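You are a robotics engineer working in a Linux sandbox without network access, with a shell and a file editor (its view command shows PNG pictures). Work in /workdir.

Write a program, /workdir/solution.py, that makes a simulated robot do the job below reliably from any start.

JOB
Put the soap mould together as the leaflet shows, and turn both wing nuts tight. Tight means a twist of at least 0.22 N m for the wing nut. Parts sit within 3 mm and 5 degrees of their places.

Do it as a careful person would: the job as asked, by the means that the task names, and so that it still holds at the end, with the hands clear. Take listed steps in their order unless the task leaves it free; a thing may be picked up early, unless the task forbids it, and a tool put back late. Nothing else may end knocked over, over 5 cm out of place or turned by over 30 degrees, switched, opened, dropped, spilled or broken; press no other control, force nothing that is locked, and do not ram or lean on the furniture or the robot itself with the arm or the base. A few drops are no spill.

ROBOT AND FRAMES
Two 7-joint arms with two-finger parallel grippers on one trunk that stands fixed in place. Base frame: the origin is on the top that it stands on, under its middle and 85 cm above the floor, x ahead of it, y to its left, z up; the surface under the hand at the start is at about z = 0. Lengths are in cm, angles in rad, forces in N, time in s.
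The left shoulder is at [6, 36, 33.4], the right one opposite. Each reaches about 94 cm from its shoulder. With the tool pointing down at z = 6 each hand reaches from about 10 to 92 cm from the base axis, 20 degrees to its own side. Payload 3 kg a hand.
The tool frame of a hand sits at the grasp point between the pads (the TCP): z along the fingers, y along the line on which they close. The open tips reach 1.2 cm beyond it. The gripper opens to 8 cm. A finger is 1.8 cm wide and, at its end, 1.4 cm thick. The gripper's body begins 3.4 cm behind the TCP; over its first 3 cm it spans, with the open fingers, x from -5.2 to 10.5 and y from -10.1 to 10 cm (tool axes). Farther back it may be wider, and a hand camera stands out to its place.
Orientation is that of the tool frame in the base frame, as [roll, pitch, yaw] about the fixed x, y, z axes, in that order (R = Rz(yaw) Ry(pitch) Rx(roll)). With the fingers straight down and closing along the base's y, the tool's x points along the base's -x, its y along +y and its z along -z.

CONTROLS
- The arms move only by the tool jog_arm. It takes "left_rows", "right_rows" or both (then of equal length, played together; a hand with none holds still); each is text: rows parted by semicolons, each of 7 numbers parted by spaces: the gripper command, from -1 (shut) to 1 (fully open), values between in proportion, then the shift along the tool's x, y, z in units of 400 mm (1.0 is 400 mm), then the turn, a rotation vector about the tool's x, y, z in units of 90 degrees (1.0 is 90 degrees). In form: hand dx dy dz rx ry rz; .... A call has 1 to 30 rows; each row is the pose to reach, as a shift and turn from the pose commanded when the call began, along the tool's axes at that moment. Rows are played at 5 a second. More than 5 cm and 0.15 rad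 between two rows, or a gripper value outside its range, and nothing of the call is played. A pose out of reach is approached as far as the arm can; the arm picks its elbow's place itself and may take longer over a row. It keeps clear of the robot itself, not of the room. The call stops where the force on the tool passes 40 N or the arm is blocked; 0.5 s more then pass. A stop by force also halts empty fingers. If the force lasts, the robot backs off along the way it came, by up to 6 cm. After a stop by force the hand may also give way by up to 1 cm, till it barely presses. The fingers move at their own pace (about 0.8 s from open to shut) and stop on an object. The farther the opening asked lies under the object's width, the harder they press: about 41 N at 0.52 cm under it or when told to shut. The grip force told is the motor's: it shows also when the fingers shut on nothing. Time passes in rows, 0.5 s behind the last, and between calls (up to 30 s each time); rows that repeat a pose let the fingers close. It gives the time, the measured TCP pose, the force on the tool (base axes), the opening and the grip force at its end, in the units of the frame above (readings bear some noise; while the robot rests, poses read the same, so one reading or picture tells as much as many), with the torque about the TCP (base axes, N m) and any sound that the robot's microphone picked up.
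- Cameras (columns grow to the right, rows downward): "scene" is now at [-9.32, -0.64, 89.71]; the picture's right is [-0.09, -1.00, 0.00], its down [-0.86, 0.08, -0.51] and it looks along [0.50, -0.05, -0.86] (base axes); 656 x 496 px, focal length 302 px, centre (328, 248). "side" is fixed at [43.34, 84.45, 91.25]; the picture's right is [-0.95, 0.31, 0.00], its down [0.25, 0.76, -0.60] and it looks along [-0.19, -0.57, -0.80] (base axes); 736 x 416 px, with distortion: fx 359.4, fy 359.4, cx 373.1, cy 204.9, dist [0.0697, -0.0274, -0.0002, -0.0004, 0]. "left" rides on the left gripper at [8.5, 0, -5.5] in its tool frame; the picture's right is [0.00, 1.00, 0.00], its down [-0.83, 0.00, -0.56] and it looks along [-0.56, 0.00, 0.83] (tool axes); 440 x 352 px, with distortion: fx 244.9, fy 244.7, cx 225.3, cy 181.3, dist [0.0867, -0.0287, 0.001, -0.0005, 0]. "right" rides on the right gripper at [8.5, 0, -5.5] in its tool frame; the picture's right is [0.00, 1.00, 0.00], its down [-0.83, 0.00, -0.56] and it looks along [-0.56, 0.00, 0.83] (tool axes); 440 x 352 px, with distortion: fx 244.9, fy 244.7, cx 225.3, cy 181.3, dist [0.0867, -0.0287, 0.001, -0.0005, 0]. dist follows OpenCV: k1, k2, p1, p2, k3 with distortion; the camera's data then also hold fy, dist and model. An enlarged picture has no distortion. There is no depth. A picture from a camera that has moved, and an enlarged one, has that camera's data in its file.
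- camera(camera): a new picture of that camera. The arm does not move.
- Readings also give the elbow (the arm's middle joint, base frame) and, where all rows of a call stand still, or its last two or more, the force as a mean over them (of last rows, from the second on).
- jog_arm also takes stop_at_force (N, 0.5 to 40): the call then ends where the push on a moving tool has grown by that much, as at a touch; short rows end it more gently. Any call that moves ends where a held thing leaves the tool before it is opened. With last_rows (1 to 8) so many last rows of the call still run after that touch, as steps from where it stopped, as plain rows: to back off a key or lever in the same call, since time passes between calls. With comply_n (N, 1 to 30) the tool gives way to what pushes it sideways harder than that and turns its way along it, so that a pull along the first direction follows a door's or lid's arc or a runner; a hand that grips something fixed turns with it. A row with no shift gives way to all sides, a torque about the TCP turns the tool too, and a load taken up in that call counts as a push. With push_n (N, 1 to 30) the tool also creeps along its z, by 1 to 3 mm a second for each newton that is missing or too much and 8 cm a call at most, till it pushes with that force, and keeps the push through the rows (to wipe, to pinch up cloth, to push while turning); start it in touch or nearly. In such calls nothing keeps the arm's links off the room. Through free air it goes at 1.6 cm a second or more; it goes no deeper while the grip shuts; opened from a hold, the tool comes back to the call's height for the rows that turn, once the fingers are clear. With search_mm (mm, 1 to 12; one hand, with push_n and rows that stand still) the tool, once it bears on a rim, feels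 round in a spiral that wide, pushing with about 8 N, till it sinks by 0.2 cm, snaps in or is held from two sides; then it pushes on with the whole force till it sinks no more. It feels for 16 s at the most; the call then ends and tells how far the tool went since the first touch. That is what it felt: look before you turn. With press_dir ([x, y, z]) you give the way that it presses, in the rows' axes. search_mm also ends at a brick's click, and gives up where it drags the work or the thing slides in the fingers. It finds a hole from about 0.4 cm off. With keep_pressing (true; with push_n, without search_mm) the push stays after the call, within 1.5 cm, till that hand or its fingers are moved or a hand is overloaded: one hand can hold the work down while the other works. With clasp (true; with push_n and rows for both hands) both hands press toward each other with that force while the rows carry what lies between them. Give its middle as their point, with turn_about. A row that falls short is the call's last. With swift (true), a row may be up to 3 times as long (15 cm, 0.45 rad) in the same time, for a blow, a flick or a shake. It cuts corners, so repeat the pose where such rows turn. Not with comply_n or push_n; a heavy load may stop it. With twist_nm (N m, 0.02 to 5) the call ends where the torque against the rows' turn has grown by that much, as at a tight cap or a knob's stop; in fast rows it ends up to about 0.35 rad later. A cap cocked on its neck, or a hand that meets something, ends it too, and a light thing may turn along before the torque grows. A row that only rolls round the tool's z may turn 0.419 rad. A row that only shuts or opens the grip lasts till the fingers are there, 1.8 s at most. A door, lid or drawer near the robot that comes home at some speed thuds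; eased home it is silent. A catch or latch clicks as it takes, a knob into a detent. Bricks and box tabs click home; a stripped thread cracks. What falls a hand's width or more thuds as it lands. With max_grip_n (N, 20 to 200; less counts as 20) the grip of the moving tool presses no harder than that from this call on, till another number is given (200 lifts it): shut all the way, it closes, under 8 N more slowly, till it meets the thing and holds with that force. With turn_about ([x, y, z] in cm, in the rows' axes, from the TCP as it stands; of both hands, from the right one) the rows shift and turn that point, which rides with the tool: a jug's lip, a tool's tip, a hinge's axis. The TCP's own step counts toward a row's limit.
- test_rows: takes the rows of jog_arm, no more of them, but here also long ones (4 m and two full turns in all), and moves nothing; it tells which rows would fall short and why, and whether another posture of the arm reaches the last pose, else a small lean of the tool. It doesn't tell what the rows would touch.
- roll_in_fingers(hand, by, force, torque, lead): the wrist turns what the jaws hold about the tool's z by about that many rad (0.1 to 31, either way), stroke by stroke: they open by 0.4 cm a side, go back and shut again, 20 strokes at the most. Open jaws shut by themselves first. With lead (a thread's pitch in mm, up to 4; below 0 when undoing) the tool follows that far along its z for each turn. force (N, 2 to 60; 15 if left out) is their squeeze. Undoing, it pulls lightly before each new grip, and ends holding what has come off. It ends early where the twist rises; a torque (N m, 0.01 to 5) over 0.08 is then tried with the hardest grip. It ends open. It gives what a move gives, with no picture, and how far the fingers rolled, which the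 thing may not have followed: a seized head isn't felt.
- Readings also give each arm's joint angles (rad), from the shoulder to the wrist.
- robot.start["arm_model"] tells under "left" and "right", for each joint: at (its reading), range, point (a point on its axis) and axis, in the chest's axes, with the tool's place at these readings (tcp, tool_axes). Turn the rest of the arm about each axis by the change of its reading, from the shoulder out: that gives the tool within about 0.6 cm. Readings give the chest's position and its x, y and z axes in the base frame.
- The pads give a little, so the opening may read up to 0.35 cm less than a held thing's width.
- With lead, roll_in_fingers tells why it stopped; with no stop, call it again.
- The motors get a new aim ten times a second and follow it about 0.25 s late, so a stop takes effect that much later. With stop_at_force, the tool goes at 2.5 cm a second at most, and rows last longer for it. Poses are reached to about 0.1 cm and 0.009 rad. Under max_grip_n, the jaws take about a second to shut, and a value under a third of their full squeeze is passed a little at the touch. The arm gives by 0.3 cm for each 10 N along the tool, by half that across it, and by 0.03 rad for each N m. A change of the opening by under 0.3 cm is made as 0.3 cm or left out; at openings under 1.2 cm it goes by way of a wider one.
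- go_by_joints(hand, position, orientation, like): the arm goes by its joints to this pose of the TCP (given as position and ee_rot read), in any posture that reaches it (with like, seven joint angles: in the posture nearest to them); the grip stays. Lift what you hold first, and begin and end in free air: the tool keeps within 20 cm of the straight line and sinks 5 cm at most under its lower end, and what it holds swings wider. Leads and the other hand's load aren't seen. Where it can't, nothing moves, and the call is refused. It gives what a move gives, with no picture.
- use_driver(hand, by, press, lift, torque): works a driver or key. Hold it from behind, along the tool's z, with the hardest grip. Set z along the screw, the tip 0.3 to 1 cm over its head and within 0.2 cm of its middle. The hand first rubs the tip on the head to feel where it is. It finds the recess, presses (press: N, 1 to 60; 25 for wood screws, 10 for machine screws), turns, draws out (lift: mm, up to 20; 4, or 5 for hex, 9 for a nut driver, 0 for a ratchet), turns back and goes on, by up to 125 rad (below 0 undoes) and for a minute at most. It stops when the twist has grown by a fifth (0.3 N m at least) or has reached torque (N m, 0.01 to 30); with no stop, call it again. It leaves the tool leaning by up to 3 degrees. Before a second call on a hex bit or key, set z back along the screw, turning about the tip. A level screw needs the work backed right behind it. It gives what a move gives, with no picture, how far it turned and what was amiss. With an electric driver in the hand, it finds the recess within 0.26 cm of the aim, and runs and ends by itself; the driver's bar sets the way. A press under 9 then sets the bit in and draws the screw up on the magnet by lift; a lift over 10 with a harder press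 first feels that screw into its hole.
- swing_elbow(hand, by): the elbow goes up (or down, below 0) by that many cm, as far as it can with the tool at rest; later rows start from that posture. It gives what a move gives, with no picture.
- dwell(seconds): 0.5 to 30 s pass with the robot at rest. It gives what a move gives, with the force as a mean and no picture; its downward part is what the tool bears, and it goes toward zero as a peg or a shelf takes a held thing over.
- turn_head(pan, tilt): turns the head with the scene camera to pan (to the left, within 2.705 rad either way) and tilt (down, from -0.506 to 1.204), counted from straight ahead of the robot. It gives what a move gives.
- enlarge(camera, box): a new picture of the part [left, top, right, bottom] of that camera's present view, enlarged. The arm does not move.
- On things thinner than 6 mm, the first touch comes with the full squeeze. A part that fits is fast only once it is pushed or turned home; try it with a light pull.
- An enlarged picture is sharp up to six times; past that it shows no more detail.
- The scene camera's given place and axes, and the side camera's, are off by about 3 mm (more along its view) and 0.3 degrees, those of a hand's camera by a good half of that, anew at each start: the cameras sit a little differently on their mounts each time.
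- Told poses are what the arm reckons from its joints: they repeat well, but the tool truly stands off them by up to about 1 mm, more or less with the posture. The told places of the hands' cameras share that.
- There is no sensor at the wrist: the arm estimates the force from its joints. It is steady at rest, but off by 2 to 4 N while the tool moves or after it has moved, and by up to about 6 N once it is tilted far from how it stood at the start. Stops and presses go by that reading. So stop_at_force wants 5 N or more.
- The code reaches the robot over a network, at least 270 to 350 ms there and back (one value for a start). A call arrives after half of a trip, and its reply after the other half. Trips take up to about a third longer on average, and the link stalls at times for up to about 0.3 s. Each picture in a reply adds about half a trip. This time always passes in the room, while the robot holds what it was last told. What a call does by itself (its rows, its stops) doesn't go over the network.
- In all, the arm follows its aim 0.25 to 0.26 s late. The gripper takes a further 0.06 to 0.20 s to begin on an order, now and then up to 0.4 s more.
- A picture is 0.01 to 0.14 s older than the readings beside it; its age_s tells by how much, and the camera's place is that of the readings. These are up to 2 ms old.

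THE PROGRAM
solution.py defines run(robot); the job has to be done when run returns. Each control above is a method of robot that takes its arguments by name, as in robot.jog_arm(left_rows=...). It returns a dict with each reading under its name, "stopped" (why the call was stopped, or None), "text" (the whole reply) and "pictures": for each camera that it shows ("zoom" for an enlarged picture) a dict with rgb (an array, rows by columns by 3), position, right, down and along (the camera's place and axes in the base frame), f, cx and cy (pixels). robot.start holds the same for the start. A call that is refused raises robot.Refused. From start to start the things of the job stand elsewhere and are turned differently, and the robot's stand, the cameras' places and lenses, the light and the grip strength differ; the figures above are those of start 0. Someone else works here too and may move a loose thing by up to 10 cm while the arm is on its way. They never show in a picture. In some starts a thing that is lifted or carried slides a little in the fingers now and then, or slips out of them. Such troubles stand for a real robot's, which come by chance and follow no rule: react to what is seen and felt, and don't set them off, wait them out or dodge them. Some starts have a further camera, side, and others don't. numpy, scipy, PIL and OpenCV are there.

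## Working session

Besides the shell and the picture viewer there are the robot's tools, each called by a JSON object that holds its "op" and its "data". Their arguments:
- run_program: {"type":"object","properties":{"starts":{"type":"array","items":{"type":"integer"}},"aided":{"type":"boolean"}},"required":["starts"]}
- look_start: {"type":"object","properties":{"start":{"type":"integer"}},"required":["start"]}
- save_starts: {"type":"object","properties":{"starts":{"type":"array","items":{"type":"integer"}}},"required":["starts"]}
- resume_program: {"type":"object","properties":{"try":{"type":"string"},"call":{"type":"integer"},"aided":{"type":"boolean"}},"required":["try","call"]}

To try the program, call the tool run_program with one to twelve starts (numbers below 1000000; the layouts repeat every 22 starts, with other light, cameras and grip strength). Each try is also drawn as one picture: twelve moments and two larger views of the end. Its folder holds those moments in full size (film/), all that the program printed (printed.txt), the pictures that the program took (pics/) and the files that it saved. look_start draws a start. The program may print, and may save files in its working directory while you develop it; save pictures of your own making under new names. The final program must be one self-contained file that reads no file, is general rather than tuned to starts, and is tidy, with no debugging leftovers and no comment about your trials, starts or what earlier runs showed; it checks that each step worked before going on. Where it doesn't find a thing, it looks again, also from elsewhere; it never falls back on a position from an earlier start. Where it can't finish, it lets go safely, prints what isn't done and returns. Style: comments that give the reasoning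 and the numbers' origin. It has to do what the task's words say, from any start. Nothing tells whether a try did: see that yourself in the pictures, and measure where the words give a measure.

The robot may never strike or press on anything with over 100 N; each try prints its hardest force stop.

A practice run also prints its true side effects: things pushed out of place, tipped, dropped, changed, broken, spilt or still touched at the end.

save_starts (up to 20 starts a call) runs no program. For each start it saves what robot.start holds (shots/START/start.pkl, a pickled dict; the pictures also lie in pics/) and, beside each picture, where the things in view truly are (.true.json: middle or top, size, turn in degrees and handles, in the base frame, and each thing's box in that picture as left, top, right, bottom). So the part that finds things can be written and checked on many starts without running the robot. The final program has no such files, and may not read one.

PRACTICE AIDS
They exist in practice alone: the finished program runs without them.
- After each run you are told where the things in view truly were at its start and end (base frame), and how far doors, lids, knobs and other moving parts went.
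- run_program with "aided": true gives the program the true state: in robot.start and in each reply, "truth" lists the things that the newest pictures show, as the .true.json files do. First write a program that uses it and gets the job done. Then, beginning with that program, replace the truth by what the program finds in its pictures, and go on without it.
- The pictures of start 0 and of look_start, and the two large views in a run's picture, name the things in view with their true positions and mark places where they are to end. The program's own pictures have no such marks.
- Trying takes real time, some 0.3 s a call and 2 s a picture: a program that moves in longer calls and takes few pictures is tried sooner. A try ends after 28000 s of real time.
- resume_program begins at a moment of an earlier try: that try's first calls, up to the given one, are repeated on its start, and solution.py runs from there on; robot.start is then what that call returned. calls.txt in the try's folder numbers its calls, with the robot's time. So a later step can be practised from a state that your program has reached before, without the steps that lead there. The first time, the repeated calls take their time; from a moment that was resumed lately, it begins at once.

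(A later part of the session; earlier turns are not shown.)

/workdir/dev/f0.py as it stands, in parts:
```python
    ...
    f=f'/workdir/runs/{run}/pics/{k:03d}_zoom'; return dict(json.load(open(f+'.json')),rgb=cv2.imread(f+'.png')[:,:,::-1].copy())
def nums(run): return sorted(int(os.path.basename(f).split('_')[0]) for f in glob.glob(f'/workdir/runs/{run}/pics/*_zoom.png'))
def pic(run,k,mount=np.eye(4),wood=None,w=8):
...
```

{"op": "run_program", "data": {"starts": [194,195,197,198,199,201,202,204]}}

```text
start 194: the program ran to its end; ended at 891 s after 480 calls; force stops 0; side effects: none; picture: runs/056_start194/film.png
truly, at the start (base frame, cm): mould side middle [33.3, 28.8, 3.7], turned 0.0 degrees; mould side middle [33.3, 21.0, 3.7], turned 0.0 degrees; long divider middle [33.3, 24.9, 3.7], turned 0.0 degrees; mould end middle [35.3, -13.7, 3.4], turned 0.0 degrees; mould end middle [17.2, -19.5, 0.6], turned -87.0 degrees; cross divider middle [35.3, -19.9, 3.4], turned 0.0 degrees; cross divider middle [35.3, -22.6, 3.4], turned 0.0 degrees; cross divider middle [35.3, -25.3, 3.4], turned 0.0 degrees; clamp block middle [23.1, 13.2, 3.6], turned -90.0 degrees; clamp block middle [24.8, -19.1, 3.6], turned -101.0 degrees; wing nut middle [23.1, -3.0, 2.0], turned -90.0 degrees; wing nut middle [23.1, -10.2, 2.0], turned -90.0 degrees; stain spray trigger middle [50.3, 20.3, 18.3], turned to -0.0 degrees (shut 0.0, open 18.0); sprayer pump handle middle [63.0, 7.0, 24.1], slid to 0.0 (shut 0.0, open 9.0); shutter crank middle [70.1, -23.0, 38.4], turned to 0.0 degrees (shut 0.0, open 360.0); stain spray middle [53.5, 20.8, 11.8], turned -170.0 degrees
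truly, at the end (base frame, cm): mould side middle [31.0, 3.2, 4.6], turned 90.0 degrees; mould side middle [42.5, 3.2, 4.6], turned -90.0 degrees; long divider middle [36.8, 3.2, 4.6], turned -90.0 degrees; mould end middle [36.8, 12.0, 4.9], turned -180.0 degrees; mould end middle [36.7, -5.6, 4.9], turned 0.0 degrees; cross divider middle [36.7, 3.2, 4.9], turned 0.0 degrees; cross divider middle [36.8, 7.4, 4.9], turned 0.0 degrees; cross divider middle [36.8, -1.0, 4.9], turned 180.0 degrees; clamp block middle [36.8, 13.9, 5.4], turned 90.0 degrees; clamp block middle [36.7, -7.5, 5.4], turned -90.0 degrees; wing nut middle [36.7, -8.2, 9.1], turned -114.0 degrees; wing nut middle [36.7, 14.6, 9.1], turned -116.0 degrees; water pitcher middle [28.6, 79.0, 8.5], turned -125.0 degrees; detergent pump middle [64.0, 78.0, 22.9], slid to -0.0 (shut 0.0, open 1.3); softener pump middle [64.0, 64.0, 22.9], slid to -0.0 (shut 0.0, open 1.3); soap mould leaflet middle [47.4, 52.8, 13.3], turned -90.0 degrees
truly, parts that move: stain spray trigger turns from 0 (shut) to 18 (open) degrees: -0 at the start, -0 to -0 on the way, -0 at the end; sprayer pump handle slides from 0 (shut) to 90 (open) mm: 0 at the start, 0 to 0 on the way, 0 at the end; shutter crank turns from 0 (shut) to 360 (open) degrees: 0 at the start, 0 to 0 on the way, 0 at the end; sprayer trigger button slides from 0 (shut) to 4 (open) mm: -0 at the start, -0 to -0 on the way, -0 at the end; soap flaker crank turns from 0 (shut) to 360 (open) degrees: 0 at the start, 0 to 0 on the way, 0 at the end; flake drawer slides from 0 (shut) to 80 (open) mm: 0 at the start, 0 to 0 on the way, 0 at the end; softener pump slides from 0 (shut) to 13 (open) mm: -0 at the start, -0 to -0 on the way, -0 at the end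; detergent pump slides from 0 (shut) to 13 (open) mm: -0 at the start, -0 to -0 on the way, -0 at the end
The mould is together and both wing nuts are tight.

start 195: the program ran to its end; ended at 1073 s after 560 calls; force stops 0; side effects: none; picture: runs/056_start195/film.png
truly, at the start (base frame, cm): mould side middle [33.3, 23.8, 3.7], turned 0.0 degrees; mould side middle [33.3, 16.0, 3.7], turned 0.0 degrees; long divider middle [33.3, 19.9, 3.7], turned 0.0 degrees; mould end middle [35.3, -18.7, 3.4], turned 0.0 degrees; mould end middle [35.3, -22.0, 3.4], turned 0.0 degrees; cross divider middle [35.3, -24.9, 3.4], turned 0.0 degrees; cross divider middle [35.3, -27.6, 3.4], turned 0.0 degrees; cross divider middle [35.3, -30.3, 3.4], turned 0.0 degrees; clamp block middle [23.1, 8.2, 3.6], turned -90.0 degrees; clamp block middle [23.1, 0.2, 3.6], turned -90.0 degrees; wing nut middle [19.9, -26.4, 1.7], turned -69.0 degrees; wing nut middle [20.9, -17.9, 1.7], turned 158.0 degrees; shutter crank middle [70.1, -28.0, 38.4], turned to 0.0 degrees (shut 0.0, open 360.0); sprayer pump handle middle [63.0, 2.0, 24.1], slid to 0.0 (shut 0.0, open 9.0); stain spray trigger middle [50.3, 15.3, 18.3], turned to -0.0 degrees (shut 0.0, open 18.0); sprayer trigger button middle [63.0, -3.8, 21.0], slid to -0.0 (shut 0.0, open 0.4)
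truly, at the end (base frame, cm): mould side middle [30.9, -1.8, 4.6], turned 89.0 degrees; mould side middle [42.5, -1.9, 4.6], turned -91.0 degrees; long divider middle [36.7, -1.9, 4.6], turned -90.0 degrees; mould end middle [36.9, 7.0, 4.9], turned 180.0 degrees; mould end middle [36.6, -10.7, 4.9], turned -1.0 degrees; cross divider middle [36.7, -1.9, 4.9], turned -1.0 degrees; cross divider middle [36.8, 2.3, 4.9], turned 0.0 degrees; cross divider middle [36.7, -6.1, 4.9], turned 179.0 degrees; clamp block middle [36.8, 8.9, 5.4], turned 90.0 degrees; clamp block middle [36.7, -12.6, 5.4], turned -91.0 degrees; wing nut middle [36.6, -13.2, 9.1], turned -157.0 degrees; wing nut middle [36.8, 9.6, 9.1], turned -89.0 degrees; water pitcher middle [28.6, 74.0, 8.5], turned -125.0 degrees; hand-crank washer lid middle [52.8, 100.0, 24.0], turned to -0.0 degrees (shut 0.0, open 100.0); detergent pump middle [64.0, 73.0, 22.9], slid to -0.0 (shut 0.0, open 1.3); softener pump middle [64.0, 59.0, 22.9], slid to -0.0 (shut 0.0, open 1.3)
truly, parts that move: shutter crank turns from 0 (shut) to 360 (open) degrees: 0 at the start, 0 to 0 on the way, 0 at the end; sprayer pump handle slides from 0 (shut) to 90 (open) mm: 0 at the start, 0 to 0 on the way, 0 at the end; stain spray trigger turns from 0 (shut) to 18 (open) degrees: -0 at the start, -0 to -0 on the way, -0 at the end; sprayer trigger button slides from 0 (shut) to 4 (open) mm: -0 at the start, -0 to -0 on the way, -0 at the end; soap flaker crank turns from 0 (shut) to 360 (open) degrees: 0 at the start, 0 to 0 on the way, 0 at the end; flake drawer slides from 0 (shut) to 80 (open) mm: 0 at the start, 0 to 0 on the way, 0 at the end; softener pump slides from 0 (shut) to 13 (open) mm: -0 at the start,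 -0 to -0 on the way, -0 at the end; hand-crank washer lid turns from 0 (shut) to 100 (open) degrees: -0 at the start, -0 to -0 on the way, -0 at the end
Setback: the wing nut is not in the fingers
The mould is together and both wing nuts are tight.

start 197: the program ran to its end; ended at 1654 s after 772 calls; force stops 0; side effects: none; picture: runs/056_start197/film.png
truly, at the start (base frame, cm): mould side middle [28.3, 23.8, 3.7], turned 0.0 degrees; mould side middle [28.3, 16.0, 3.7], turned 0.0 degrees; long divider middle [28.3, 19.9, 3.7], turned 0.0 degrees; mould end middle [30.3, -18.7, 3.4], turned 0.0 degrees; mould end middle [30.3, -22.0, 3.4], turned 0.0 degrees; cross divider middle [30.3, -24.9, 3.4], turned 0.0 degrees; cross divider middle [30.3, -27.6, 3.4], turned 0.0 degrees; cross divider middle [30.3, -30.3, 3.4], turned 0.0 degrees; clamp block middle [18.1, 8.2, 3.6], turned -90.0 degrees; clamp block middle [16.0, -24.1, 3.6], turned 142.0 degrees; wing nut middle [16.6, -9.1, 1.7], turned -27.0 degrees; wing nut middle [18.9, -18.1, 1.7], turned -168.0 degrees; sprayer pump handle middle [58.0, 2.0, 24.1], slid to 0.0 (shut 0.0, open 9.0); sprayer trigger button middle [58.0, -3.8, 21.0], slid to -0.0 (shut 0.0, open 0.4); sprayer vent button middle [61.4, 2.0, 19.0], slid to -0.0 (shut 0.0, open 0.4); shutter crank middle [65.1, -28.0, 38.4], turned to 0.0 degrees (shut 0.0, open 360.0)
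truly, at the end (base frame, cm): mould side middle [26.0, -1.9, 4.6], turned -90.0 degrees; mould side middle [37.6, -2.0, 4.6], turned -90.0 degrees; long divider middle [29.0, -2.4, 3.0], turned -90.0 degrees; mould end middle [31.8, 6.9, 4.9], turned 180.0 degrees; mould end middle [31.8, -10.7, 5.2], turned 180.0 degrees; cross divider middle [31.8, -1.9, 5.4], turned 180.0 degrees; cross divider middle [31.9, 2.3, 5.4], turned 0.0 degrees; cross divider middle [31.8, -6.1, 5.3], turned 180.0 degrees; clamp block middle [31.7, 8.9, 5.4], turned 90.0 degrees; clamp block middle [31.7, -12.6, 5.6], turned -96.0 degrees; wing nut middle [31.7, 9.5, 9.1], turned -76.0 degrees; wing nut middle [31.6, -13.3, 9.3], turned 127.0 degrees; detergent pump middle [59.0, 73.0, 22.9], slid to -0.0 (shut 0.0, open 1.3); hand-crank washer lid middle [47.8, 100.0, 24.0], turned to -0.0 degrees (shut 0.0, open 100.0); water pitcher middle [23.6, 74.0, 8.5], turned -125.0 degrees; softener pump middle [59.0, 59.0, 22.9], slid to -0.0 (shut 0.0, open 1.3)
truly, parts that move: sprayer pump handle slides from 0 (shut) to 90 (open) mm: 0 at the start, 0 to 0 on the way, 0 at the end; sprayer trigger button slides from 0 (shut) to 4 (open) mm: -0 at the start, -0 to -0 on the way, -0 at the end; sprayer vent button slides from 0 (shut) to 4 (open) mm: -0 at the start, -0 to -0 on the way, -0 at the end; shutter crank turns from 0 (shut) to 360 (open) degrees: 0 at the start, 0 to 0 on the way, 0 at the end; stain spray trigger turns from 0 (shut) to 18 (open) degrees: -0 at the start, -0 to -0 on the way, -0 at the end; soap flaker crank turns from 0 (shut) to 360 (open) degrees: 0 at the start, 0 to 0 on the way, 0 at the end; grater drum turns from 0 (shut) to 360 (open) degrees: 0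 at the start, 0 to 0 on the way, 0 at the end; softener pump slides from 0 (shut) to 13 (open) mm: -0 at the start, -0 to -0 on the way, -0 at the end
Setback: the end stops 4 mm over its seat
Setback: the cross divider stops 4 mm over its seat
Setback: the cross divider is not in the fingers
Setback: the left arm was stopped on its way: stopped (left hand): the held thing left the tool; the commanded pose is now the measured one
Not done: a long divider does not show in its seat. Steps left: long divider.

start 198: the program ran to its end; ended at 1055 s after 544 calls; force stops 0; side effects: none; picture: runs/056_start198/film.png
truly, at the start (base frame, cm): mould side middle [28.3, 28.8, 3.7], turned 0.0 degrees; mould side middle [28.3, 21.0, 3.7], turned 0.0 degrees; long divider middle [28.3, 24.9, 3.7], turned 0.0 degrees; mould end middle [30.3, -13.7, 3.4], turned 0.0 degrees; mould end middle [30.3, -17.0, 3.4], turned 0.0 degrees; cross divider middle [30.3, -19.9, 3.4], turned 0.0 degrees; cross divider middle [30.3, -22.6, 3.4], turned 0.0 degrees; cross divider middle [30.3, -25.3, 3.4], turned 0.0 degrees; clamp block middle [18.1, 13.2, 3.6], turned -90.0 degrees; clamp block middle [18.1, 5.2, 3.6], turned -90.0 degrees; wing nut middle [15.4, -6.0, 1.7], turned 129.0 degrees; wing nut middle [17.0, -14.3, 1.7], turned -103.0 degrees; sprayer pump handle middle [58.0, 7.0, 24.1], slid to 0.0 (shut 0.0, open 9.0); sprayer vent button middle [61.4, 7.0, 19.0], slid to -0.0 (shut 0.0, open 0.4); stain spray trigger middle [45.3, 20.3, 18.3], turned to -0.0 degrees (shut 0.0, open 18.0); stain spray middle [48.5, 20.8, 11.8], turned -170.0 degrees
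truly, at the end (base frame, cm): mould side middle [25.8, 3.3, 4.6], turned 89.0 degrees; mould side middle [37.4, 3.2, 4.6], turned -91.0 degrees; long divider middle [31.6, 3.2, 4.6], turned -91.0 degrees; mould end middle [31.7, 12.0, 4.9], turned 180.0 degrees; mould end middle [31.5, -5.5, 4.9], turned -1.0 degrees; cross divider middle [31.6, 3.2, 4.9], turned -1.0 degrees; cross divider middle [31.6, 7.4, 4.9], turned 179.0 degrees; cross divider middle [31.5, -1.0, 4.9], turned 179.0 degrees; clamp block middle [31.8, 14.0, 5.4], turned 89.0 degrees; clamp block middle [31.6, -7.5, 5.4], turned -90.0 degrees; wing nut middle [31.6, -8.2, 9.1], turned -106.0 degrees; wing nut middle [31.8, 14.6, 9.1], turned -132.0 degrees; detergent pump middle [59.0, 78.0, 22.9], slid to -0.0 (shut 0.0, open 1.3); softener pump middle [59.0, 64.0, 22.9], slid to -0.0 (shut 0.0, open 1.3); water pitcher middle [23.6, 79.0, 8.5], turned -125.0 degrees; hand-crank washer lid middle [47.8, 105.0, 24.0], turned to -0.0 degrees (shut 0.0, open 100.0)
truly, parts that move: sprayer pump handle slides from 0 (shut) to 90 (open) mm: 0 at the start, 0 to 0 on the way, 0 at the end; sprayer vent button slides from 0 (shut) to 4 (open) mm: -0 at the start, -0 to -0 on the way, -0 at the end; stain spray trigger turns from 0 (shut) to 18 (open) degrees: -0 at the start, -0 to -0 on the way, -0 at the end; soap flaker crank turns from 0 (shut) to 360 (open) degrees: 0 at the start, 0 to 0 on the way, 0 at the end; grater drum turns from 0 (shut) to 360 (open) degrees: 0 at the start, 0 to 0 on the way, 0 at the end; softener pump slides from 0 (shut) to 13 (open) mm: -0 at the start, -0 to -0 on the way, -0 at the end; detergent pump slides from 0 (shut) to 13 (open) mm: -0 at the start,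 -0 to -0 on the way, -0 at the end; hand-crank washer lid turns from 0 (shut) to 100 (open) degrees: -0 at the start, -0 to -0 on the way, -0 at the end
The mould is together and both wing nuts are tight.

start 199: the program ran to its end; ended at 1021 s after 536 calls; force stops 0; side effects: none; picture: runs/056_start199/film.png
truly, at the start (base frame, cm): mould side middle [33.3, 23.8, 3.7], turned 0.0 degrees; mould side middle [33.3, 16.0, 3.7], turned 0.0 degrees; long divider middle [33.3, 19.9, 3.7], turned 0.0 degrees; mould end middle [25.0, -30.9, 3.1], turned -88.0 degrees; mould end middle [35.3, -22.0, 3.4], turned 0.0 degrees; cross divider middle [35.3, -24.9, 3.4], turned 0.0 degrees; cross divider middle [35.3, -27.6, 3.4], turned 0.0 degrees; cross divider middle [35.3, -30.3, 3.4], turned 0.0 degrees; clamp block middle [23.1, 8.2, 3.6], turned -90.0 degrees; clamp block middle [23.6, -9.2, 3.6], turned -35.0 degrees; wing nut middle [42.8, -17.9, 1.7], turned -23.0 degrees; wing nut middle [24.8, -16.6, 1.7], turned 2.0 degrees; sprayer pump handle middle [63.0, 2.0, 24.1], slid to 0.0 (shut 0.0, open 9.0); sprayer trigger button middle [63.0, -3.8, 21.0], slid to -0.0 (shut 0.0, open 0.4); grater drum middle [38.0, -43.0, 13.5], turned to 0.0 degrees (shut 0.0, open 360.0); stain spray trigger middle [50.3, 15.3, 18.3], turned to -0.0 degrees (shut 0.0, open 18.0)
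truly, at the end (base frame, cm): mould side middle [31.0, -1.7, 4.6], turned 90.0 degrees; mould side middle [42.6, -1.8, 4.6], turned -90.0 degrees; long divider middle [36.8, -1.8, 4.6], turned -90.0 degrees; mould end middle [36.7, -10.6, 4.9], turned 179.0 degrees; mould end middle [36.9, 7.0, 4.9], turned 180.0 degrees; cross divider middle [36.8, -1.8, 4.9], turned -1.0 degrees; cross divider middle [36.8, 2.4, 4.9], turned 0.0 degrees; cross divider middle [36.8, -6.0, 4.9], turned 179.0 degrees; clamp block middle [36.7, -12.5, 5.4], turned -90.0 degrees; clamp block middle [36.8, 9.0, 5.4], turned 90.0 degrees; wing nut middle [36.6, -13.2, 9.1], turned 161.0 degrees; wing nut middle [36.8, 9.6, 9.1], turned -147.0 degrees; water pitcher middle [28.6, 74.0, 8.5], turned -125.0 degrees; hand-crank washer lid middle [52.8, 100.0, 24.0], turned to -0.0 degrees (shut 0.0, open 100.0); detergent pump middle [64.0, 73.0, 22.9], slid to -0.0 (shut 0.0, open 1.3)
truly, parts that move: sprayer pump handle slides from 0 (shut) to 90 (open) mm: 0 at the start, 0 to 0 on the way, 0 at the end; sprayer trigger button slides from 0 (shut) to 4 (open) mm: -0 at the start, -0 to -0 on the way, -0 at the end; grater drum turns from 0 (shut) to 360 (open) degrees: 0 at the start, 0 to 0 on the way, 0 at the end; stain spray trigger turns from 0 (shut) to 18 (open) degrees: -0 at the start, -0 to -0 on the way, -0 at the end; soap flaker crank turns from 0 (shut) to 360 (open) degrees: 0 at the start, 0 to 0 on the way, 0 at the end; flake drawer slides from 0 (shut) to 80 (open) mm: 0 at the start, 0 to 0 on the way, 0 at the end; hand-crank washer lid turns from 0 (shut) to 100 (open) degrees: -0 at the start, -0 to -0 on the way, -0 at the end; detergent pump slides from 0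 (shut) to 13 (open) mm: -0 at the start, -0 to -0 on the way, -0 at the end
The mould is together and both wing nuts are tight.

start 201: the program ran to its end; ended at 1103 s after 572 calls; force stops 0; side effects: none; picture: runs/056_start201/film.png
truly, at the start (base frame, cm): mould side middle [33.3, 28.8, 3.7], turned 0.0 degrees; mould side middle [33.3, 21.0, 3.7], turned 0.0 degrees; long divider middle [33.3, 24.9, 3.7], turned 0.0 degrees; mould end middle [35.3, -13.7, 3.4], turned 0.0 degrees; mould end middle [35.3, -17.0, 3.4], turned 0.0 degrees; cross divider middle [35.3, -19.9, 3.4], turned 0.0 degrees; cross divider middle [35.3, -22.6, 3.4], turned 0.0 degrees; cross divider middle [35.3, -25.3, 3.4], turned 0.0 degrees; clamp block middle [16.0, -10.0, 2.5], turned 177.0 degrees; clamp block middle [24.6, -4.7, 3.6], turned -75.0 degrees; wing nut middle [22.6, -25.7, 1.7], turned -26.0 degrees; wing nut middle [21.5, -14.7, 1.7], turned 23.0 degrees; stain spray trigger middle [50.3, 20.3, 18.3], turned to -0.0 degrees (shut 0.0, open 18.0); shutter crank middle [70.1, -23.0, 38.4], turned to 0.0 degrees (shut 0.0, open 360.0); sprayer pump handle middle [63.0, 7.0, 24.1], slid to 0.0 (shut 0.0, open 9.0); grater drum middle [38.0, -38.0, 13.5], turned to 0.0 degrees (shut 0.0, open 360.0)
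truly, at the end (base frame, cm): mould side middle [31.0, 3.1, 4.6], turned 90.0 degrees; mould side middle [42.5, 3.0, 4.6], turned -90.0 degrees; long divider middle [36.8, 3.1, 4.6], turned -90.0 degrees; mould end middle [36.8, 11.9, 4.9], turned 179.0 degrees; mould end middle [36.7, -5.8, 4.9], turned -1.0 degrees; cross divider middle [36.8, 3.1, 4.9], turned -1.0 degrees; cross divider middle [36.8, 7.3, 4.9], turned -1.0 degrees; cross divider middle [36.7, -1.2, 4.9], turned 179.0 degrees; clamp block middle [36.7, -7.6, 5.4], turned -90.0 degrees; clamp block middle [36.9, 13.8, 5.4], turned 90.0 degrees; wing nut middle [36.6, -8.3, 9.1], turned 69.0 degrees; wing nut middle [36.8, 14.5, 9.1], turned -143.0 degrees; water pitcher middle [28.6, 79.0, 8.5], turned -125.0 degrees; detergent pump middle [64.0, 78.0, 22.9], slid to -0.0 (shut 0.0, open 1.3); softener pump middle [64.0, 64.0, 22.9], slid to -0.0 (shut 0.0, open 1.3); soap mould leaflet middle [47.4, 52.8, 13.3], turned -90.0 degrees
truly, parts that move: stain spray trigger turns from 0 (shut) to 18 (open) degrees: -0 at the start, -0 to -0 on the way, -0 at the end; shutter crank turns from 0 (shut) to 360 (open) degrees: 0 at the start, 0 to 0 on the way, 0 at the end; sprayer pump handle slides from 0 (shut) to 90 (open) mm: 0 at the start, 0 to 0 on the way, 0 at the end; grater drum turns from 0 (shut) to 360 (open) degrees: 0 at the start, 0 to 0 on the way, 0 at the end; sprayer trigger button slides from 0 (shut) to 4 (open) mm: -0 at the start, -0 to -0 on the way, -0 at the end; soap flaker crank turns from 0 (shut) to 360 (open) degrees: 0 at the start, 0 to 0 on the way, 0 at the end; flake drawer slides from 0 (shut) to 80 (open) mm: 0 at the start, 0 to 0 on the way, 0 at the end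; softener pump slides from 0 (shut) to 13 (open) mm: -0 at the start, -0 to -0 on the way, -0 at the end
The mould is together and both wing nuts are tight.

start 202: the program ran to its end; ended at 1329 s after 653 calls; force stops 0; side effects: none; picture: runs/056_start202/film.png
truly, at the start (base frame, cm): mould side middle [28.3, 28.8, 3.7], turned 0.0 degrees; mould side middle [28.3, 21.0, 3.7], turned 0.0 degrees; long divider middle [28.3, 24.9, 3.7], turned 0.0 degrees; mould end middle [30.3, -13.7, 3.4], turned 0.0 degrees; mould end middle [30.3, -17.0, 3.4], turned 0.0 degrees; cross divider middle [30.3, -19.9, 3.4], turned 0.0 degrees; cross divider middle [30.3, -22.6, 3.4], turned 0.0 degrees; cross divider middle [30.3, -25.3, 3.4], turned 0.0 degrees; clamp block middle [18.1, 13.1, 3.6], turned -90.0 degrees; clamp block middle [18.4, -24.6, 3.6], turned -92.0 degrees; wing nut middle [16.2, -15.3, 1.7], turned 177.0 degrees; wing nut middle [17.6, -7.2, 1.7], turned -102.0 degrees; sprayer pump handle middle [58.0, 7.0, 24.1], slid to 0.0 (shut 0.0, open 9.0); sprayer trigger button middle [58.0, 1.2, 21.0], slid to -0.0 (shut 0.0, open 0.4); shutter crank middle [65.1, -23.0, 38.4], turned to 0.0 degrees (shut 0.0, open 360.0); pressure sprayer middle [58.0, 6.3, 10.5], turned 90.0 degrees
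truly, at the end (base frame, cm): mould side middle [25.9, 3.2, 4.6], turned 90.0 degrees; mould side middle [37.5, 3.0, 4.6], turned -90.0 degrees; long divider middle [31.7, 3.1, 4.6], turned -90.0 degrees; mould end middle [31.7, 11.9, 4.9], turned 179.0 degrees; mould end middle [31.6, -5.7, 4.9], turned -1.0 degrees; cross divider middle [31.6, 3.1, 4.9], turned -1.0 degrees; cross divider middle [31.6, -1.2, 4.9], turned 179.0 degrees; cross divider middle [31.7, 7.3, 4.9], turned -1.0 degrees; clamp block middle [31.8, 13.8, 5.4], turned 89.0 degrees; clamp block middle [31.6, -7.7, 5.4], turned -91.0 degrees; wing nut middle [31.8, 14.5, 9.1], turned 28.0 degrees; wing nut middle [31.7, -8.3, 9.1], turned -110.0 degrees; detergent pump middle [59.1, 78.0, 22.9], slid to -0.0 (shut 0.0, open 1.3); softener pump middle [59.0, 64.0, 22.9], slid to -0.0 (shut 0.0, open 1.3); water pitcher middle [23.6, 79.0, 8.5], turned -125.0 degrees; hand-crank washer lid middle [47.8, 105.0, 24.0], turned to -0.0 degrees (shut 0.0, open 100.0)
truly, parts that move: sprayer pump handle slides from 0 (shut) to 90 (open) mm: 0 at the start, 0 to 0 on the way, 0 at the end; sprayer trigger button slides from 0 (shut) to 4 (open) mm: -0 at the start, -0 to -0 on the way, -0 at the end; shutter crank turns from 0 (shut) to 360 (open) degrees: 0 at the start, 0 to 0 on the way, 0 at the end; stain spray trigger turns from 0 (shut) to 18 (open) degrees: -0 at the start, -0 to -0 on the way, -0 at the end; soap flaker crank turns from 0 (shut) to 360 (open) degrees: 0 at the start, 0 to 0 on the way, 0 at the end; grater drum turns from 0 (shut) to 360 (open) degrees: 0 at the start, 0 to 0 on the way, 0 at the end; flake drawer slides from 0 (shut) to 80 (open) mm: 0 at the start, 0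 to 0 on the way, 0 at the end; softener pump slides from 0 (shut) to 13 (open) mm: -0 at the start, -0 to -0 on the way, -0 at the end
Setback: the left arm was stopped on its way: stopped (left hand): the held thing left the tool; the commanded pose is now the measured one
Setback: the left arm does not reach there
Setback: the left arm was stopped on its way: stopped (left hand): the held thing left the tool; the commanded pose is now the measured one
Setback: the left arm was stopped on its way: stopped (left hand): the held thing left the tool; the commanded pose is now the measured one
Not done: a wing nut does not show in its seat. Steps left: wing nut.

start 204: the program ran to its end; ended at 1151 s after 599 calls; force stops 1, the hardest at 40 N; side effects: none; picture: runs/056_start204/film.png
truly, at the start (base frame, cm): mould side middle [33.3, 33.8, 3.7], turned 0.0 degrees; mould side middle [33.3, 26.0, 3.7], turned 0.0 degrees; long divider middle [33.3, 29.9, 3.7], turned 0.0 degrees; mould end middle [35.3, -8.7, 3.4], turned 0.0 degrees; mould end middle [35.3, -12.0, 3.4], turned 0.0 degrees; cross divider middle [35.3, -14.9, 3.4], turned 0.0 degrees; cross divider middle [35.3, -17.6, 3.4], turned 0.0 degrees; cross divider middle [35.3, -20.3, 3.4], turned 0.0 degrees; clamp block middle [23.1, 18.2, 3.6], turned -90.0 degrees; clamp block middle [16.2, -14.3, 1.3], turned 53.0 degrees; wing nut middle [18.9, -10.4, 0.8], turned 20.0 degrees; wing nut middle [24.9, 0.6, 1.7], turned -166.0 degrees; stain spray trigger middle [50.3, 25.3, 18.3], turned to -0.0 degrees (shut 0.0, open 18.0); stain spray middle [53.5, 25.8, 11.8], turned -170.0 degrees; sprayer pump handle middle [63.0, 12.0, 24.1], slid to 0.0 (shut 0.0, open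 9.0); rechargeable battery middle [49.8, -12.0, 2.5], turned -90.0 degrees
truly, at the end (base frame, cm): mould side middle [30.9, 8.2, 4.6], turned 90.0 degrees; mould side middle [42.5, 8.2, 4.6], turned -90.0 degrees; long divider middle [36.7, 8.2, 4.6], turned -90.0 degrees; mould end middle [36.6, 17.1, 4.9], turned 0.0 degrees; mould end middle [36.7, -0.5, 4.9], turned 0.0 degrees; cross divider middle [36.7, 8.2, 4.9], turned 0.0 degrees; cross divider middle [36.7, 12.4, 4.9], turned -180.0 degrees; cross divider middle [36.8, 4.0, 4.9], turned -180.0 degrees; clamp block middle [36.7, 19.0, 5.4], turned 90.0 degrees; clamp block middle [36.8, -2.6, 5.4], turned -90.0 degrees; wing nut middle [36.6, 19.7, 9.1], turned 111.0 degrees; wing nut middle [36.7, -3.1, 9.1], turned 82.0 degrees; water pitcher middle [28.6, 84.0, 8.5], turned -125.0 degrees; softener pump middle [64.0, 69.0, 22.9], slid to -0.0 (shut 0.0, open 1.3); detergent pump middle [64.0, 83.0, 22.9], slid to -0.0 (shut 0.0, open 1.3); soap mould leaflet middle [47.4, 57.8, 13.3], turned -90.0 degrees
truly, parts that move: stain spray trigger turns from 0 (shut) to 18 (open) degrees: -0 at the start, -0 to -0 on the way, -0 at the end; sprayer pump handle slides from 0 (shut) to 90 (open) mm: 0 at the start, 0 to 0 on the way, 0 at the end; shutter crank turns from 0 (shut) to 360 (open) degrees: 0 at the start, 0 to 0 on the way, 0 at the end; soap flaker crank turns from 0 (shut) to 360 (open) degrees: 0 at the start, 0 to 0 on the way, 0 at the end; flake drawer slides from 0 (shut) to 80 (open) mm: 0 at the start, 0 to 0 on the way, 0 at the end; softener pump slides from 0 (shut) to 13 (open) mm: -0 at the start, -0 to -0 on the way, -0 at the end; detergent pump slides from 0 (shut)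 to 13 (open) mm: -0 at the start, -0 to -0 on the way, -0 at the end
The mould is together and both wing nuts are tight.
```

View /workdir/runs/056_start197/film.png

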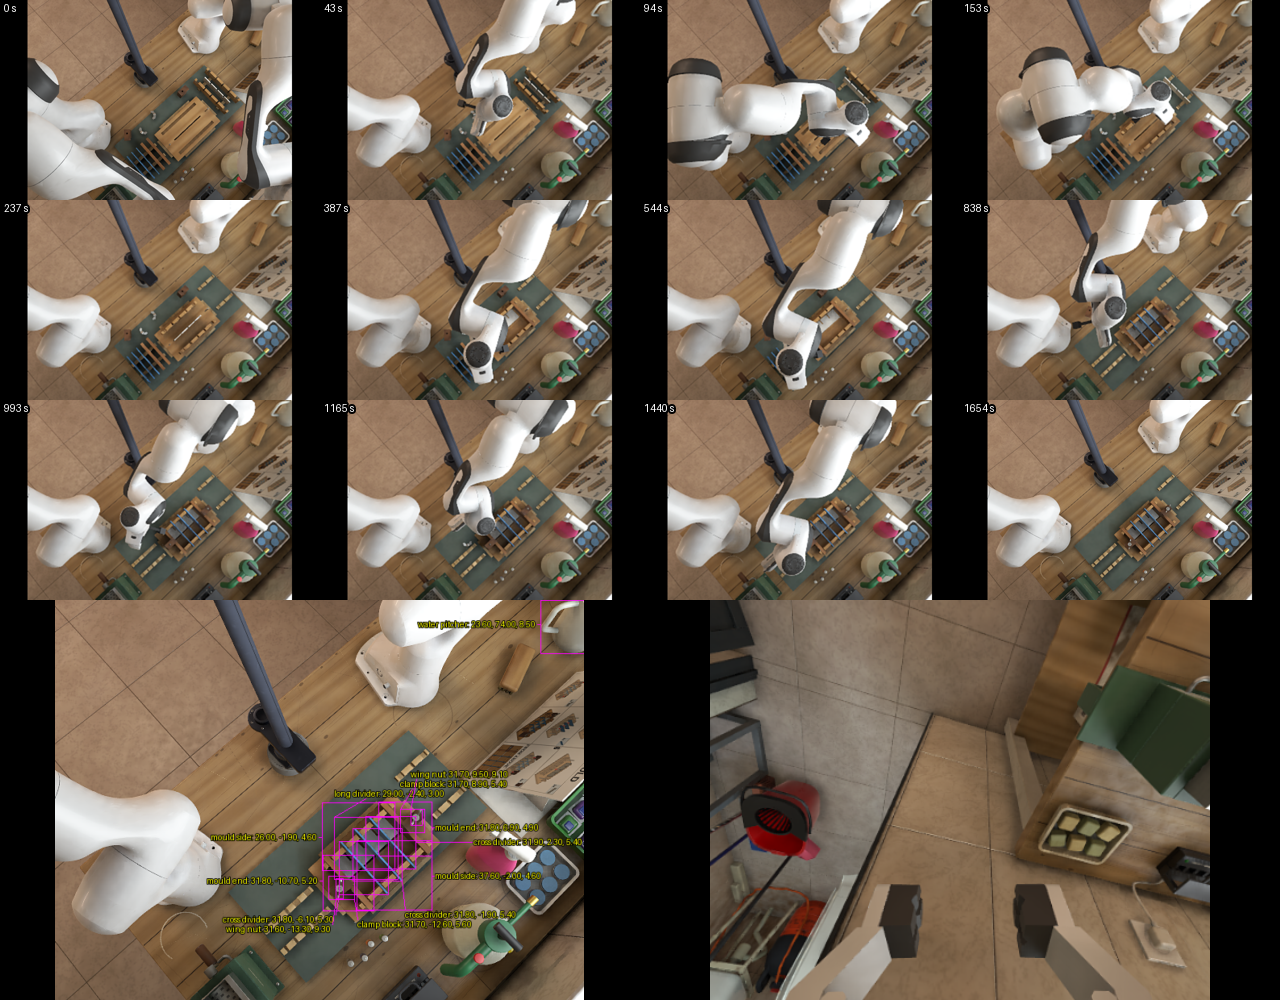

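```bash
cd /workdir; ls runs/056_start197/pics/*.png | xargs -n1 basename | tr '\n' ' ' | sed 's/_zoom.png//g'; echo; grep -n enlarge runs/056_start197/calls.txt | awk '{print $1,$2}' | cut -d: -f2 | head -60 | tr '\n' ';'; cat dev/tile.py; cat dev/src/20_shapes.py
```

```text
000_left.png 000_right.png 000_scene.png 000_side.png 006 007 008 009 012 014 017 020 022 025 027 030 032 035 037 045 047 050 053 065 067 070 077 082 093 095 097 105 108 119 121 123 132 142 152 154 156 161 166 175 177 179 186 188 195 197 210 212 216 226 228 230 237 241 250 252 254 261 263 269 271 284 286 290 299 301 303 312 314 321 325 335 337 341 350 352 354 359 364 374 376 378 383 392 400 402 404 409 418 425 432 435 439 449 451 453 460 463 465 467 469 472 481 488 491 494 503 510 512 516 532 534 536 538 540 541 542 543 545 547 551 559 566 568 570 572 575 584 591 593 597 609 611 613 619 623 695 699 713 715 719 730 737 739 743 751 753 755 762 765 821 823 825 827 829 
5 8.3;6 8.8;7 9.3;8 9.8;10 13.2;12 16.9;14 22.0;16 30.2;18 34.2;20 37.8;22 40.6;24 43.7;26 46.7;28 50.9;30 55.9;35 67.2;37 70.3;39 75.4;42 80.3;51 95.8;53 97.6;55 99.5;61 123.9;65 130.1;74 146.0;76 147.8;78 149.6;84 161.9;87 167.0;96 182.6;98 184.4;100 186.4;107 227.8;116 245.8;124 263.5;126 265.3;128 267.3;133 275.9;137 284.9;145 298.2;147 299.9;149 301.9;155 325.1;157 327.0;163 350.1;165 352.0;177 382.9;179 386.6;182 393.0;191 410.7;193 412.4;195 414.3;201 439.4;205 448.3;213 462.0;215 463.8;217 465.9;223 492.2;225 494.2;231 509.4;import sys,cv2,numpy as np
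# tile.py out ncols [rot180] files...
out=sys.argv[1]; n=int(sys.argv[2]); fs=sys.argv[3:]
rot=False
if fs[0]=='rot': rot=True; fs=fs[1:]
sc=1
if fs[0].startswith('s='): sc=float(fs[0][2:]); fs=fs[1:]
ims=[cv2.imread(f) for f in fs]
if rot: ims=[i[::-1,::-1] for i in ims]
if sc!=1: ims=[cv2.resize(i,None,fx=sc,fy=sc,interpolation=cv2.INTER_AREA if sc<1 else cv2.INTER_CUBIC) for i in ims]
H=max(i.shape[0] for i in ims); W=max(i.shape[1] for i in ims)
while len(ims)%n: ims.append(np.zeros((H,W,3),np.uint8))
ims=[cv2.copyMakeBorder(i,0,H-i.shape[0],0,W-i.shape[1],0) for i in ims]
cv2.imwrite(out,np.vstack([np.hstack(ims[k:k+n]) for k in range(0,len(ims),n)]))
# ----------------------------------------------------------------------------
# Shapes
# ----------------------------------------------------------------------------

def box(xs, ys, zs):
    """A box, as the matrix that maps the cube from -1 to 1 onto it."""
    low, high = np.array([sorted(xs), sorted(ys), sorted(zs)], float).T
    return pose((low + high) / 2, np.diag((high - low) / 2))


def post(x, y, radius, height):
    """Four boxes that make an eight-sided post round a cylinder."""
    arm = box((-radius, radius), (-0.42 * radius, 0.42 * radius), (0, height))
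    return [shift(x, y) @ turn(Z, k * np.pi / 4) @ arm for k in range(4)]


def clearance(moving, fixed, far=4.0, singly=False):
    """For each set of boxes in `moving`, its least gap to the boxes `fixed` (or to each singly), at most `far`.

    Two boxes are apart by at least the widest gap along a face's normal or across
    two of their edges (the separating axis theorem).
    """
    boxes = moving.reshape(-1, 4, 4)
    gaps = np.full((len(boxes), len(fixed) if singly else 1), float(far))
    for first in range(0, len(boxes), 1000):  # in lots, to spare memory
        lot = boxes[first:first + 1000]
        spans = [np.abs(each[:, :3, :3]).sum(2) for each in (lot, fixed)]
        rough = np.abs(lot[:, None, :3, 3] - fixed[:, :3, 3]) - spans[0][:, None] - spans[1]
        mine, theirs = np.nonzero((rough < far).all(2))
        a, b = (each[:, :3, :3].transpose(0, 2, 1) for each in (lot[mine], fixed[theirs]))
        across = cross(unit(a)[:, :, None], unit(b)[:, None]).reshape(-1, 9, 3) + 1e-6 * Z
        ways = unit(np.concatenate([a, b, across], 1))
        offset = (lot[mine, :3, 3] - fixed[theirs, :3, 3])[..., None]
        extent = np.abs(ways @ np.concatenate([a, b], 1).transpose(0, 2, 1)).sum(2)
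        np.minimum.at(gaps, (first + mine, theirs * singly), (np.abs(ways @ offset)[..., 0] - extent).max(1))
    gaps = gaps.reshape(*moving.shape[:-2], gaps.shape[1]).min(-2)
    return gaps if singly else gaps.min(-1)


def prism(outline, axis, low, high):
    """A convex outline drawn out along an axis, as the corners of its two ends."""
    return np.array([np.insert(np.array(outline, float), axis, end, axis=1) for end in (low, high)])


def slab(xs, ys, zs):
    return prism([(xs[0], ys[0]), (xs[1], ys[0]), (xs[1], ys[1]), (xs[0], ys[1])], 2, *zs)


def rod(radius, low, high, y=0.0):
    angles = np.arange(24) * np.pi / 12
    return prism(np.c_[radius * np.cos(angles), y + radius * np.sin(angles)], 2, low, high)


def spread(length, spacing):
    """Shares of a length, about `spacing` apart and clear of its ends."""
    count = max(1, round(length / spacing))
    return (np.arange(count) + 0.5) / count


class Shape:
    """A thing made of convex prisms, with points sown along its edges and over its faces."""

    def __init__(self, prisms, spacing, holes=(), boxes=None):
        self.prisms = prisms
        self.corners = np.concatenate([each.reshape(-1, 3) for each in prisms])
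        self.low, self.high = self.corners.min(0), self.corners.max(0)
        self.middle = (self.low + self.high) / 2
        self.size = np.linalg.norm(self.high - self.low)
        self.boxes = np.array([box(*zip(self.low, self.high))] if boxes is None else boxes)
        planes = [self._planes(each) for each in prisms]
        self.planes = np.concatenate(planes)
        self.firsts = np.cumsum([0] + [len(each) for each in planes[:-1]])

        edges = np.concatenate([self._edges(each, spacing) for each in prisms])
        points, ways, faces, smooth = edges[:, :3], edges[:, 3:6], edges[:, 6:9], edges[:, 12] > 0
        # Where prisms join flush there is no edge: the material fills half the way round, or all.
        angles = (np.arange(24)[:, None, None] + 0.5) * np.pi / 12
        ring = points + 0.02 * (np.cos(angles) * faces + np.sin(angles) * np.cross(ways, faces))
        filled = sum(self.holds(each).astype(int) for each in ring)
        keep = np.where(smooth, filled < 14, (np.abs(filled - 12) > 1) & (filled < 23))
        edges[filled > 13, 6:12] = 0  # a hollow edge is never an outline
        rims = [self._edges(each, spacing) for each in holes]
        rims = [np.c_[rim[:, :6], np.zeros((len(rim), 7))][rim[:, 12] == 0] for rim in rims]
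        edges = np.concatenate([edges[keep]] + rims)
        self.points, self.ways, self.smooth = edges[:, :3], edges[:, 3:6], edges[:, 12] > 0
        self.faces = edges[:, 6:12].reshape(-1, 2, 3)

        spots = np.concatenate([self._spots(each, plane, 2 * spacing) for each, plane in zip(prisms, planes)])
        self.spots = spots[~self.holds(spots)]

    @staticmethod
    def _planes(corners):
        """Outward normals and offsets: first of the sides, then of the two ends."""
        axis = unit(corners[1, 0] - corners[0, 0])
        normals = np.r_[unit(np.cross(np.roll(corners[0], -1, 0) - corners[0], axis)), [-axis, axis]]
        anchors = np.r_[corners[0], corners[:, 0]]
        normals *= np.sign(((anchors - corners.mean((0, 1))) * normals).sum(1))[:, None]
        return np.c_[normals, -(normals * anchors).sum(1)]

    @classmethod
    def _edges(cls, corners, spacing):
        """Rows of: point, way, the normals of the two faces, whether it only stands for a curve."""
        normals, count = cls._planes(corners)[:, :3], corners.shape[1]
        lines = [(corners[0, k], corners[1, k], k, (k - 1) % count, count > 12) for k in range(count)]
        lines += [(corners[end, k], corners[end, (k + 1) % count], k, count + end, False)
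                  for k in range(count) for end in (0, 1)]
        return np.array([np.r_[a + share * (b - a), unit(b - a), normals[one], normals[other], smooth]
                         for a, b, one, other, smooth in lines if count > 12 or np.linalg.norm(b - a) > 0.3
                         for share in spread(np.linalg.norm(b - a), spacing)])

    @staticmethod
    def _spots(corners, planes, spacing):
        """Points just off the faces."""
        count = corners.shape[1]
        spots = [end.mean(0) + share * (corner - end.mean(0)) + 0.01 * plane[:3]
                 for end, plane in zip(corners, planes[count:])
                 for corner in end[::1 + count // 8] for share in (0.3, 0.65)]
        for k in range(0, count, 1 + count // 12):
            along, up = corners[0, (k + 1) % count] - corners[0, k], corners[1, k] - corners[0, k]
            spots += [corners[0, k] + a * along + b * up + 0.01 * planes[k, :3]
                      for a in spread(np.linalg.norm(along), spacing) for b in spread(np.linalg.norm(up), spacing)]
        return np.array(spots)

    def holds(self, points):
        depth = points @ self.planes[:, :3].T + self.planes[:, 3]
        return (np.maximum.reduceat(depth, self.firsts, axis=-1) < 0).any(-1)

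    def hides(self, points, eye):
        """Which points the shape hides from an eye, all in its own frame."""
        points = points + 0.03 * unit(eye - points)
        start = points @ self.planes[:, :3].T + self.planes[:, 3]
        rate = (eye - points) @ self.planes[:, :3].T + 1e-12
        share = -start / rate
        enter = np.maximum.reduceat(np.where(rate < 0, share, 0), self.firsts, axis=-1)
        leave = np.minimum.reduceat(np.where(rate > 0, share, 1), self.firsts, axis=-1)
        return (np.maximum(enter, 0) < np.minimum(leave, 1)).any(-1)


def board(length, thickness, height, notches, upward):
    """A board standing on z = 0 along x; `notches` gives the middle and width of each."""
    depth, bevel = 2.25, 0.2
    stops = [-length / 2] + [x + side * width / 2 for x, width in notches for side in (-1, 1)] + [length / 2]
    outlines = [[(-length / 2, 0), (length / 2, 0), (length / 2, height - depth), (-length / 2, height - depth)]]
    for left, right in zip(stops[::2], stops[1::2]):
        outlines.append(
            [(left, height - depth), (right, height - depth)]
            + ([(right, height - bevel), (right - bevel, height)] if right < stops[-1] else [(right, height)])
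            + ([(left + bevel, height), (left, height - bevel)] if left > stops[0] else [(left, height)]))
    return Shape([prism([(x, z if upward else height - z) for x, z in outline], 1, -thickness / 2, thickness / 2)
                  for outline in outlines], 0.5)


# The kit, as measured in enlarged pictures. Every part stands on z = 0 as it does in the mould.
THIN, THICK = 0.52, 1.32  # widths of the notches and grooves: 0.12 over the boards
BOARD_TOP, GROOVE_FLOOR, BASE_TOP, MOULD_TOP = 0.9, 2.1, 2.7, 7.1
SIDE_X, END_Y, CELL_Y, STUD_Y = 5.8, 8.9, 4.25, 11.45
STUD_TOP, THREAD_TOP, BLOCK_TOP = 9.6, 8.7, 8.1

CELL_NOTCHES = [(-CELL_Y, THIN), (0, THIN), (CELL_Y, THIN)]
NUT_ROLL = 16 * DEG  # a lying nut rolls this far, till the tip of one wing is down
WING = np.array([(0.74, 0.25), (1.87, 0.7), (2.07, 1.9), (1.42, 2.07), (0.7, 1.23)])
SHAPES = {
    "side": board(21, 1.2, 5, [(-END_Y, THICK), *CELL_NOTCHES, (END_Y, THICK)], True),
    "long divider": board(16.3, 0.4, 5, CELL_NOTCHES, True),
    "end": board(15, 1.2, 4.4, [(-SIDE_X, THICK), (SIDE_X, THICK)], False),
    "cross divider": board(15, 0.4, 4.4, [(-SIDE_X, THICK), (0, THIN), (SIDE_X, THICK)], False),
    "clamp block": Shape([slab((-1.8, 1.8), (-1.3, 1.3), (0, 5.4)), slab((1.8, 3.1), (-1.3, 1.3), (4.4, 5.4))],
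                         0.3, holes=[rod(0.39, 0, 5.4)],
                         boxes=[box((-1.8, 1.8), (-1.3, 1.3), (0, 5.4)), box((1.8, 3.1), (-1.3, 1.3), (4.4, 5.4))]),
    "wing nut": Shape([rod(0.8, 0, 1.2), prism(WING, 1, -0.16, 0.16), prism(WING * (-1, 1), 1, -0.16, 0.16)],
                      0.17, holes=[rod(0.35, 0, 1.2)],
                      boxes=[box((-0.8, 0.8), (-0.8, 0.8), (0, 1.2)), box((-1.9, 1.9), (-0.16, 0.16), (0.4, 1.5))]
                      + [box((way * 1.15, way * 2.07), (-0.16, 0.16), (0.7, 2.07)) for way in (1, -1)]),
}


def base_shape():
    """The base with its grooves and studs. Its frame, on the table under the base's middle with
    y through the studs and x away from the robot, is the frame of the mould."""
    strips = [(-8, -SIDE_X - THICK / 2, 0), (-SIDE_X - THICK / 2, -SIDE_X + THICK / 2, 10.56),
              (-SIDE_X + THICK / 2, -THIN / 2, 0)]
    strips += [(-THIN / 2, THIN / 2, 8.21)] + [(-high, -low, groove) for low, high, groove in strips]
    prisms = [slab((-8, 8), (-13.4, 13.4), (BOARD_TOP, GROOVE_FLOOR))]
    for low, high, groove in strips:
        prisms += [slab((low, high), ys, (GROOVE_FLOOR, BASE_TOP))
                   for ys in ([(-13.4, -groove), (groove, 13.4)] if groove else [(-13.4, 13.4)])]
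    prisms += [rod(0.3, BASE_TOP, STUD_TOP, y) for y in (-STUD_Y, STUD_Y)]
    studs = [box((-0.3, 0.3), (y - 0.3, y + 0.3), (BASE_TOP, STUD_TOP)) for y in (-STUD_Y, STUD_Y)]
    return Shape(prisms, 0.6, boxes=[box((-8, 8), (-13.4, 13.4), (0, BASE_TOP))] + studs)


BASE = base_shape()
```

```bash
cd /workdir && P=runs/056_start197/pics; python dev/tile.py /tmp/a.png 4 s=0.8 $(for k in 108 119 121 123 132 142 152 154 156 161 166 175 177 179 186 188; do echo $P/${k}_zoom.png; done); sed -n 86,160p runs/056_start197/calls.txt | awk '{printf "%s %s %s; ", $1,$2,substr($4,1,3)}'
```

```text
86 166.7 go_; 87 167.0 enl; 88 169.4 jog; 89 171.3 jog; 90 173.7 jog; 91 175.2 jog; 92 176.8 jog; 93 178.1 go_; 94 180.8 go_; 95 182.3 go_; 96 182.6 enl; 97 184.0 jog; 98 184.4 enl; 99 186.1 jog; 100 186.4 enl; 101 188.0 jog; 102 189.5 jog; 103 206.9 jog; 104 223.9 jog; 105 225.8 jog; 106 227.4 jog; 107 227.8 enl; 108 229.8 go_; 109 232.4 go_; 110 234.9 go_; 111 236.8 jog; 112 239.2 go_; 113 241.5 go_; 114 244.1 go_; 115 245.4 go_; 116 245.8 enl; 117 248.2 jog; 118 250.0 jog; 119 252.4 jog; 120 254.1 jog; 121 255.6 jog; 122 257.3 go_; 123 263.2 go_; 124 263.5 enl; 125 265.0 jog; 126 265.3 enl; 127 267.0 jog; 128 267.3 enl; 129 268.9 jog; 130 272.5 jog; 131 274.0 jog; 132 275.6 jog; 133 275.9 enl; 134 277.5 jog; 135 283.4 go_; 136 284.6 go_; 137 284.9 enl; 138 287.3 jog; 139 289.2 jog; 140 291.4 jog; 141 293.0 jog; 142 294.5 jog; 143 296.4 go_; 144 297.9 go_; 145 298.2 enl; 146 299.6 jog; 147 299.9 enl; 148 301.6 jog; 149 301.9 enl; 150 303.4 jog; 151 304.8 jog; 152 322.3 jog; 153 323.5 jog; 154 324.8 jog; 155 325.1 enl; 156 326.6 jog; 157 327.0 enl; 158 328.5 jog; 159 329.9 jog; 160 347.3 jog; 
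```

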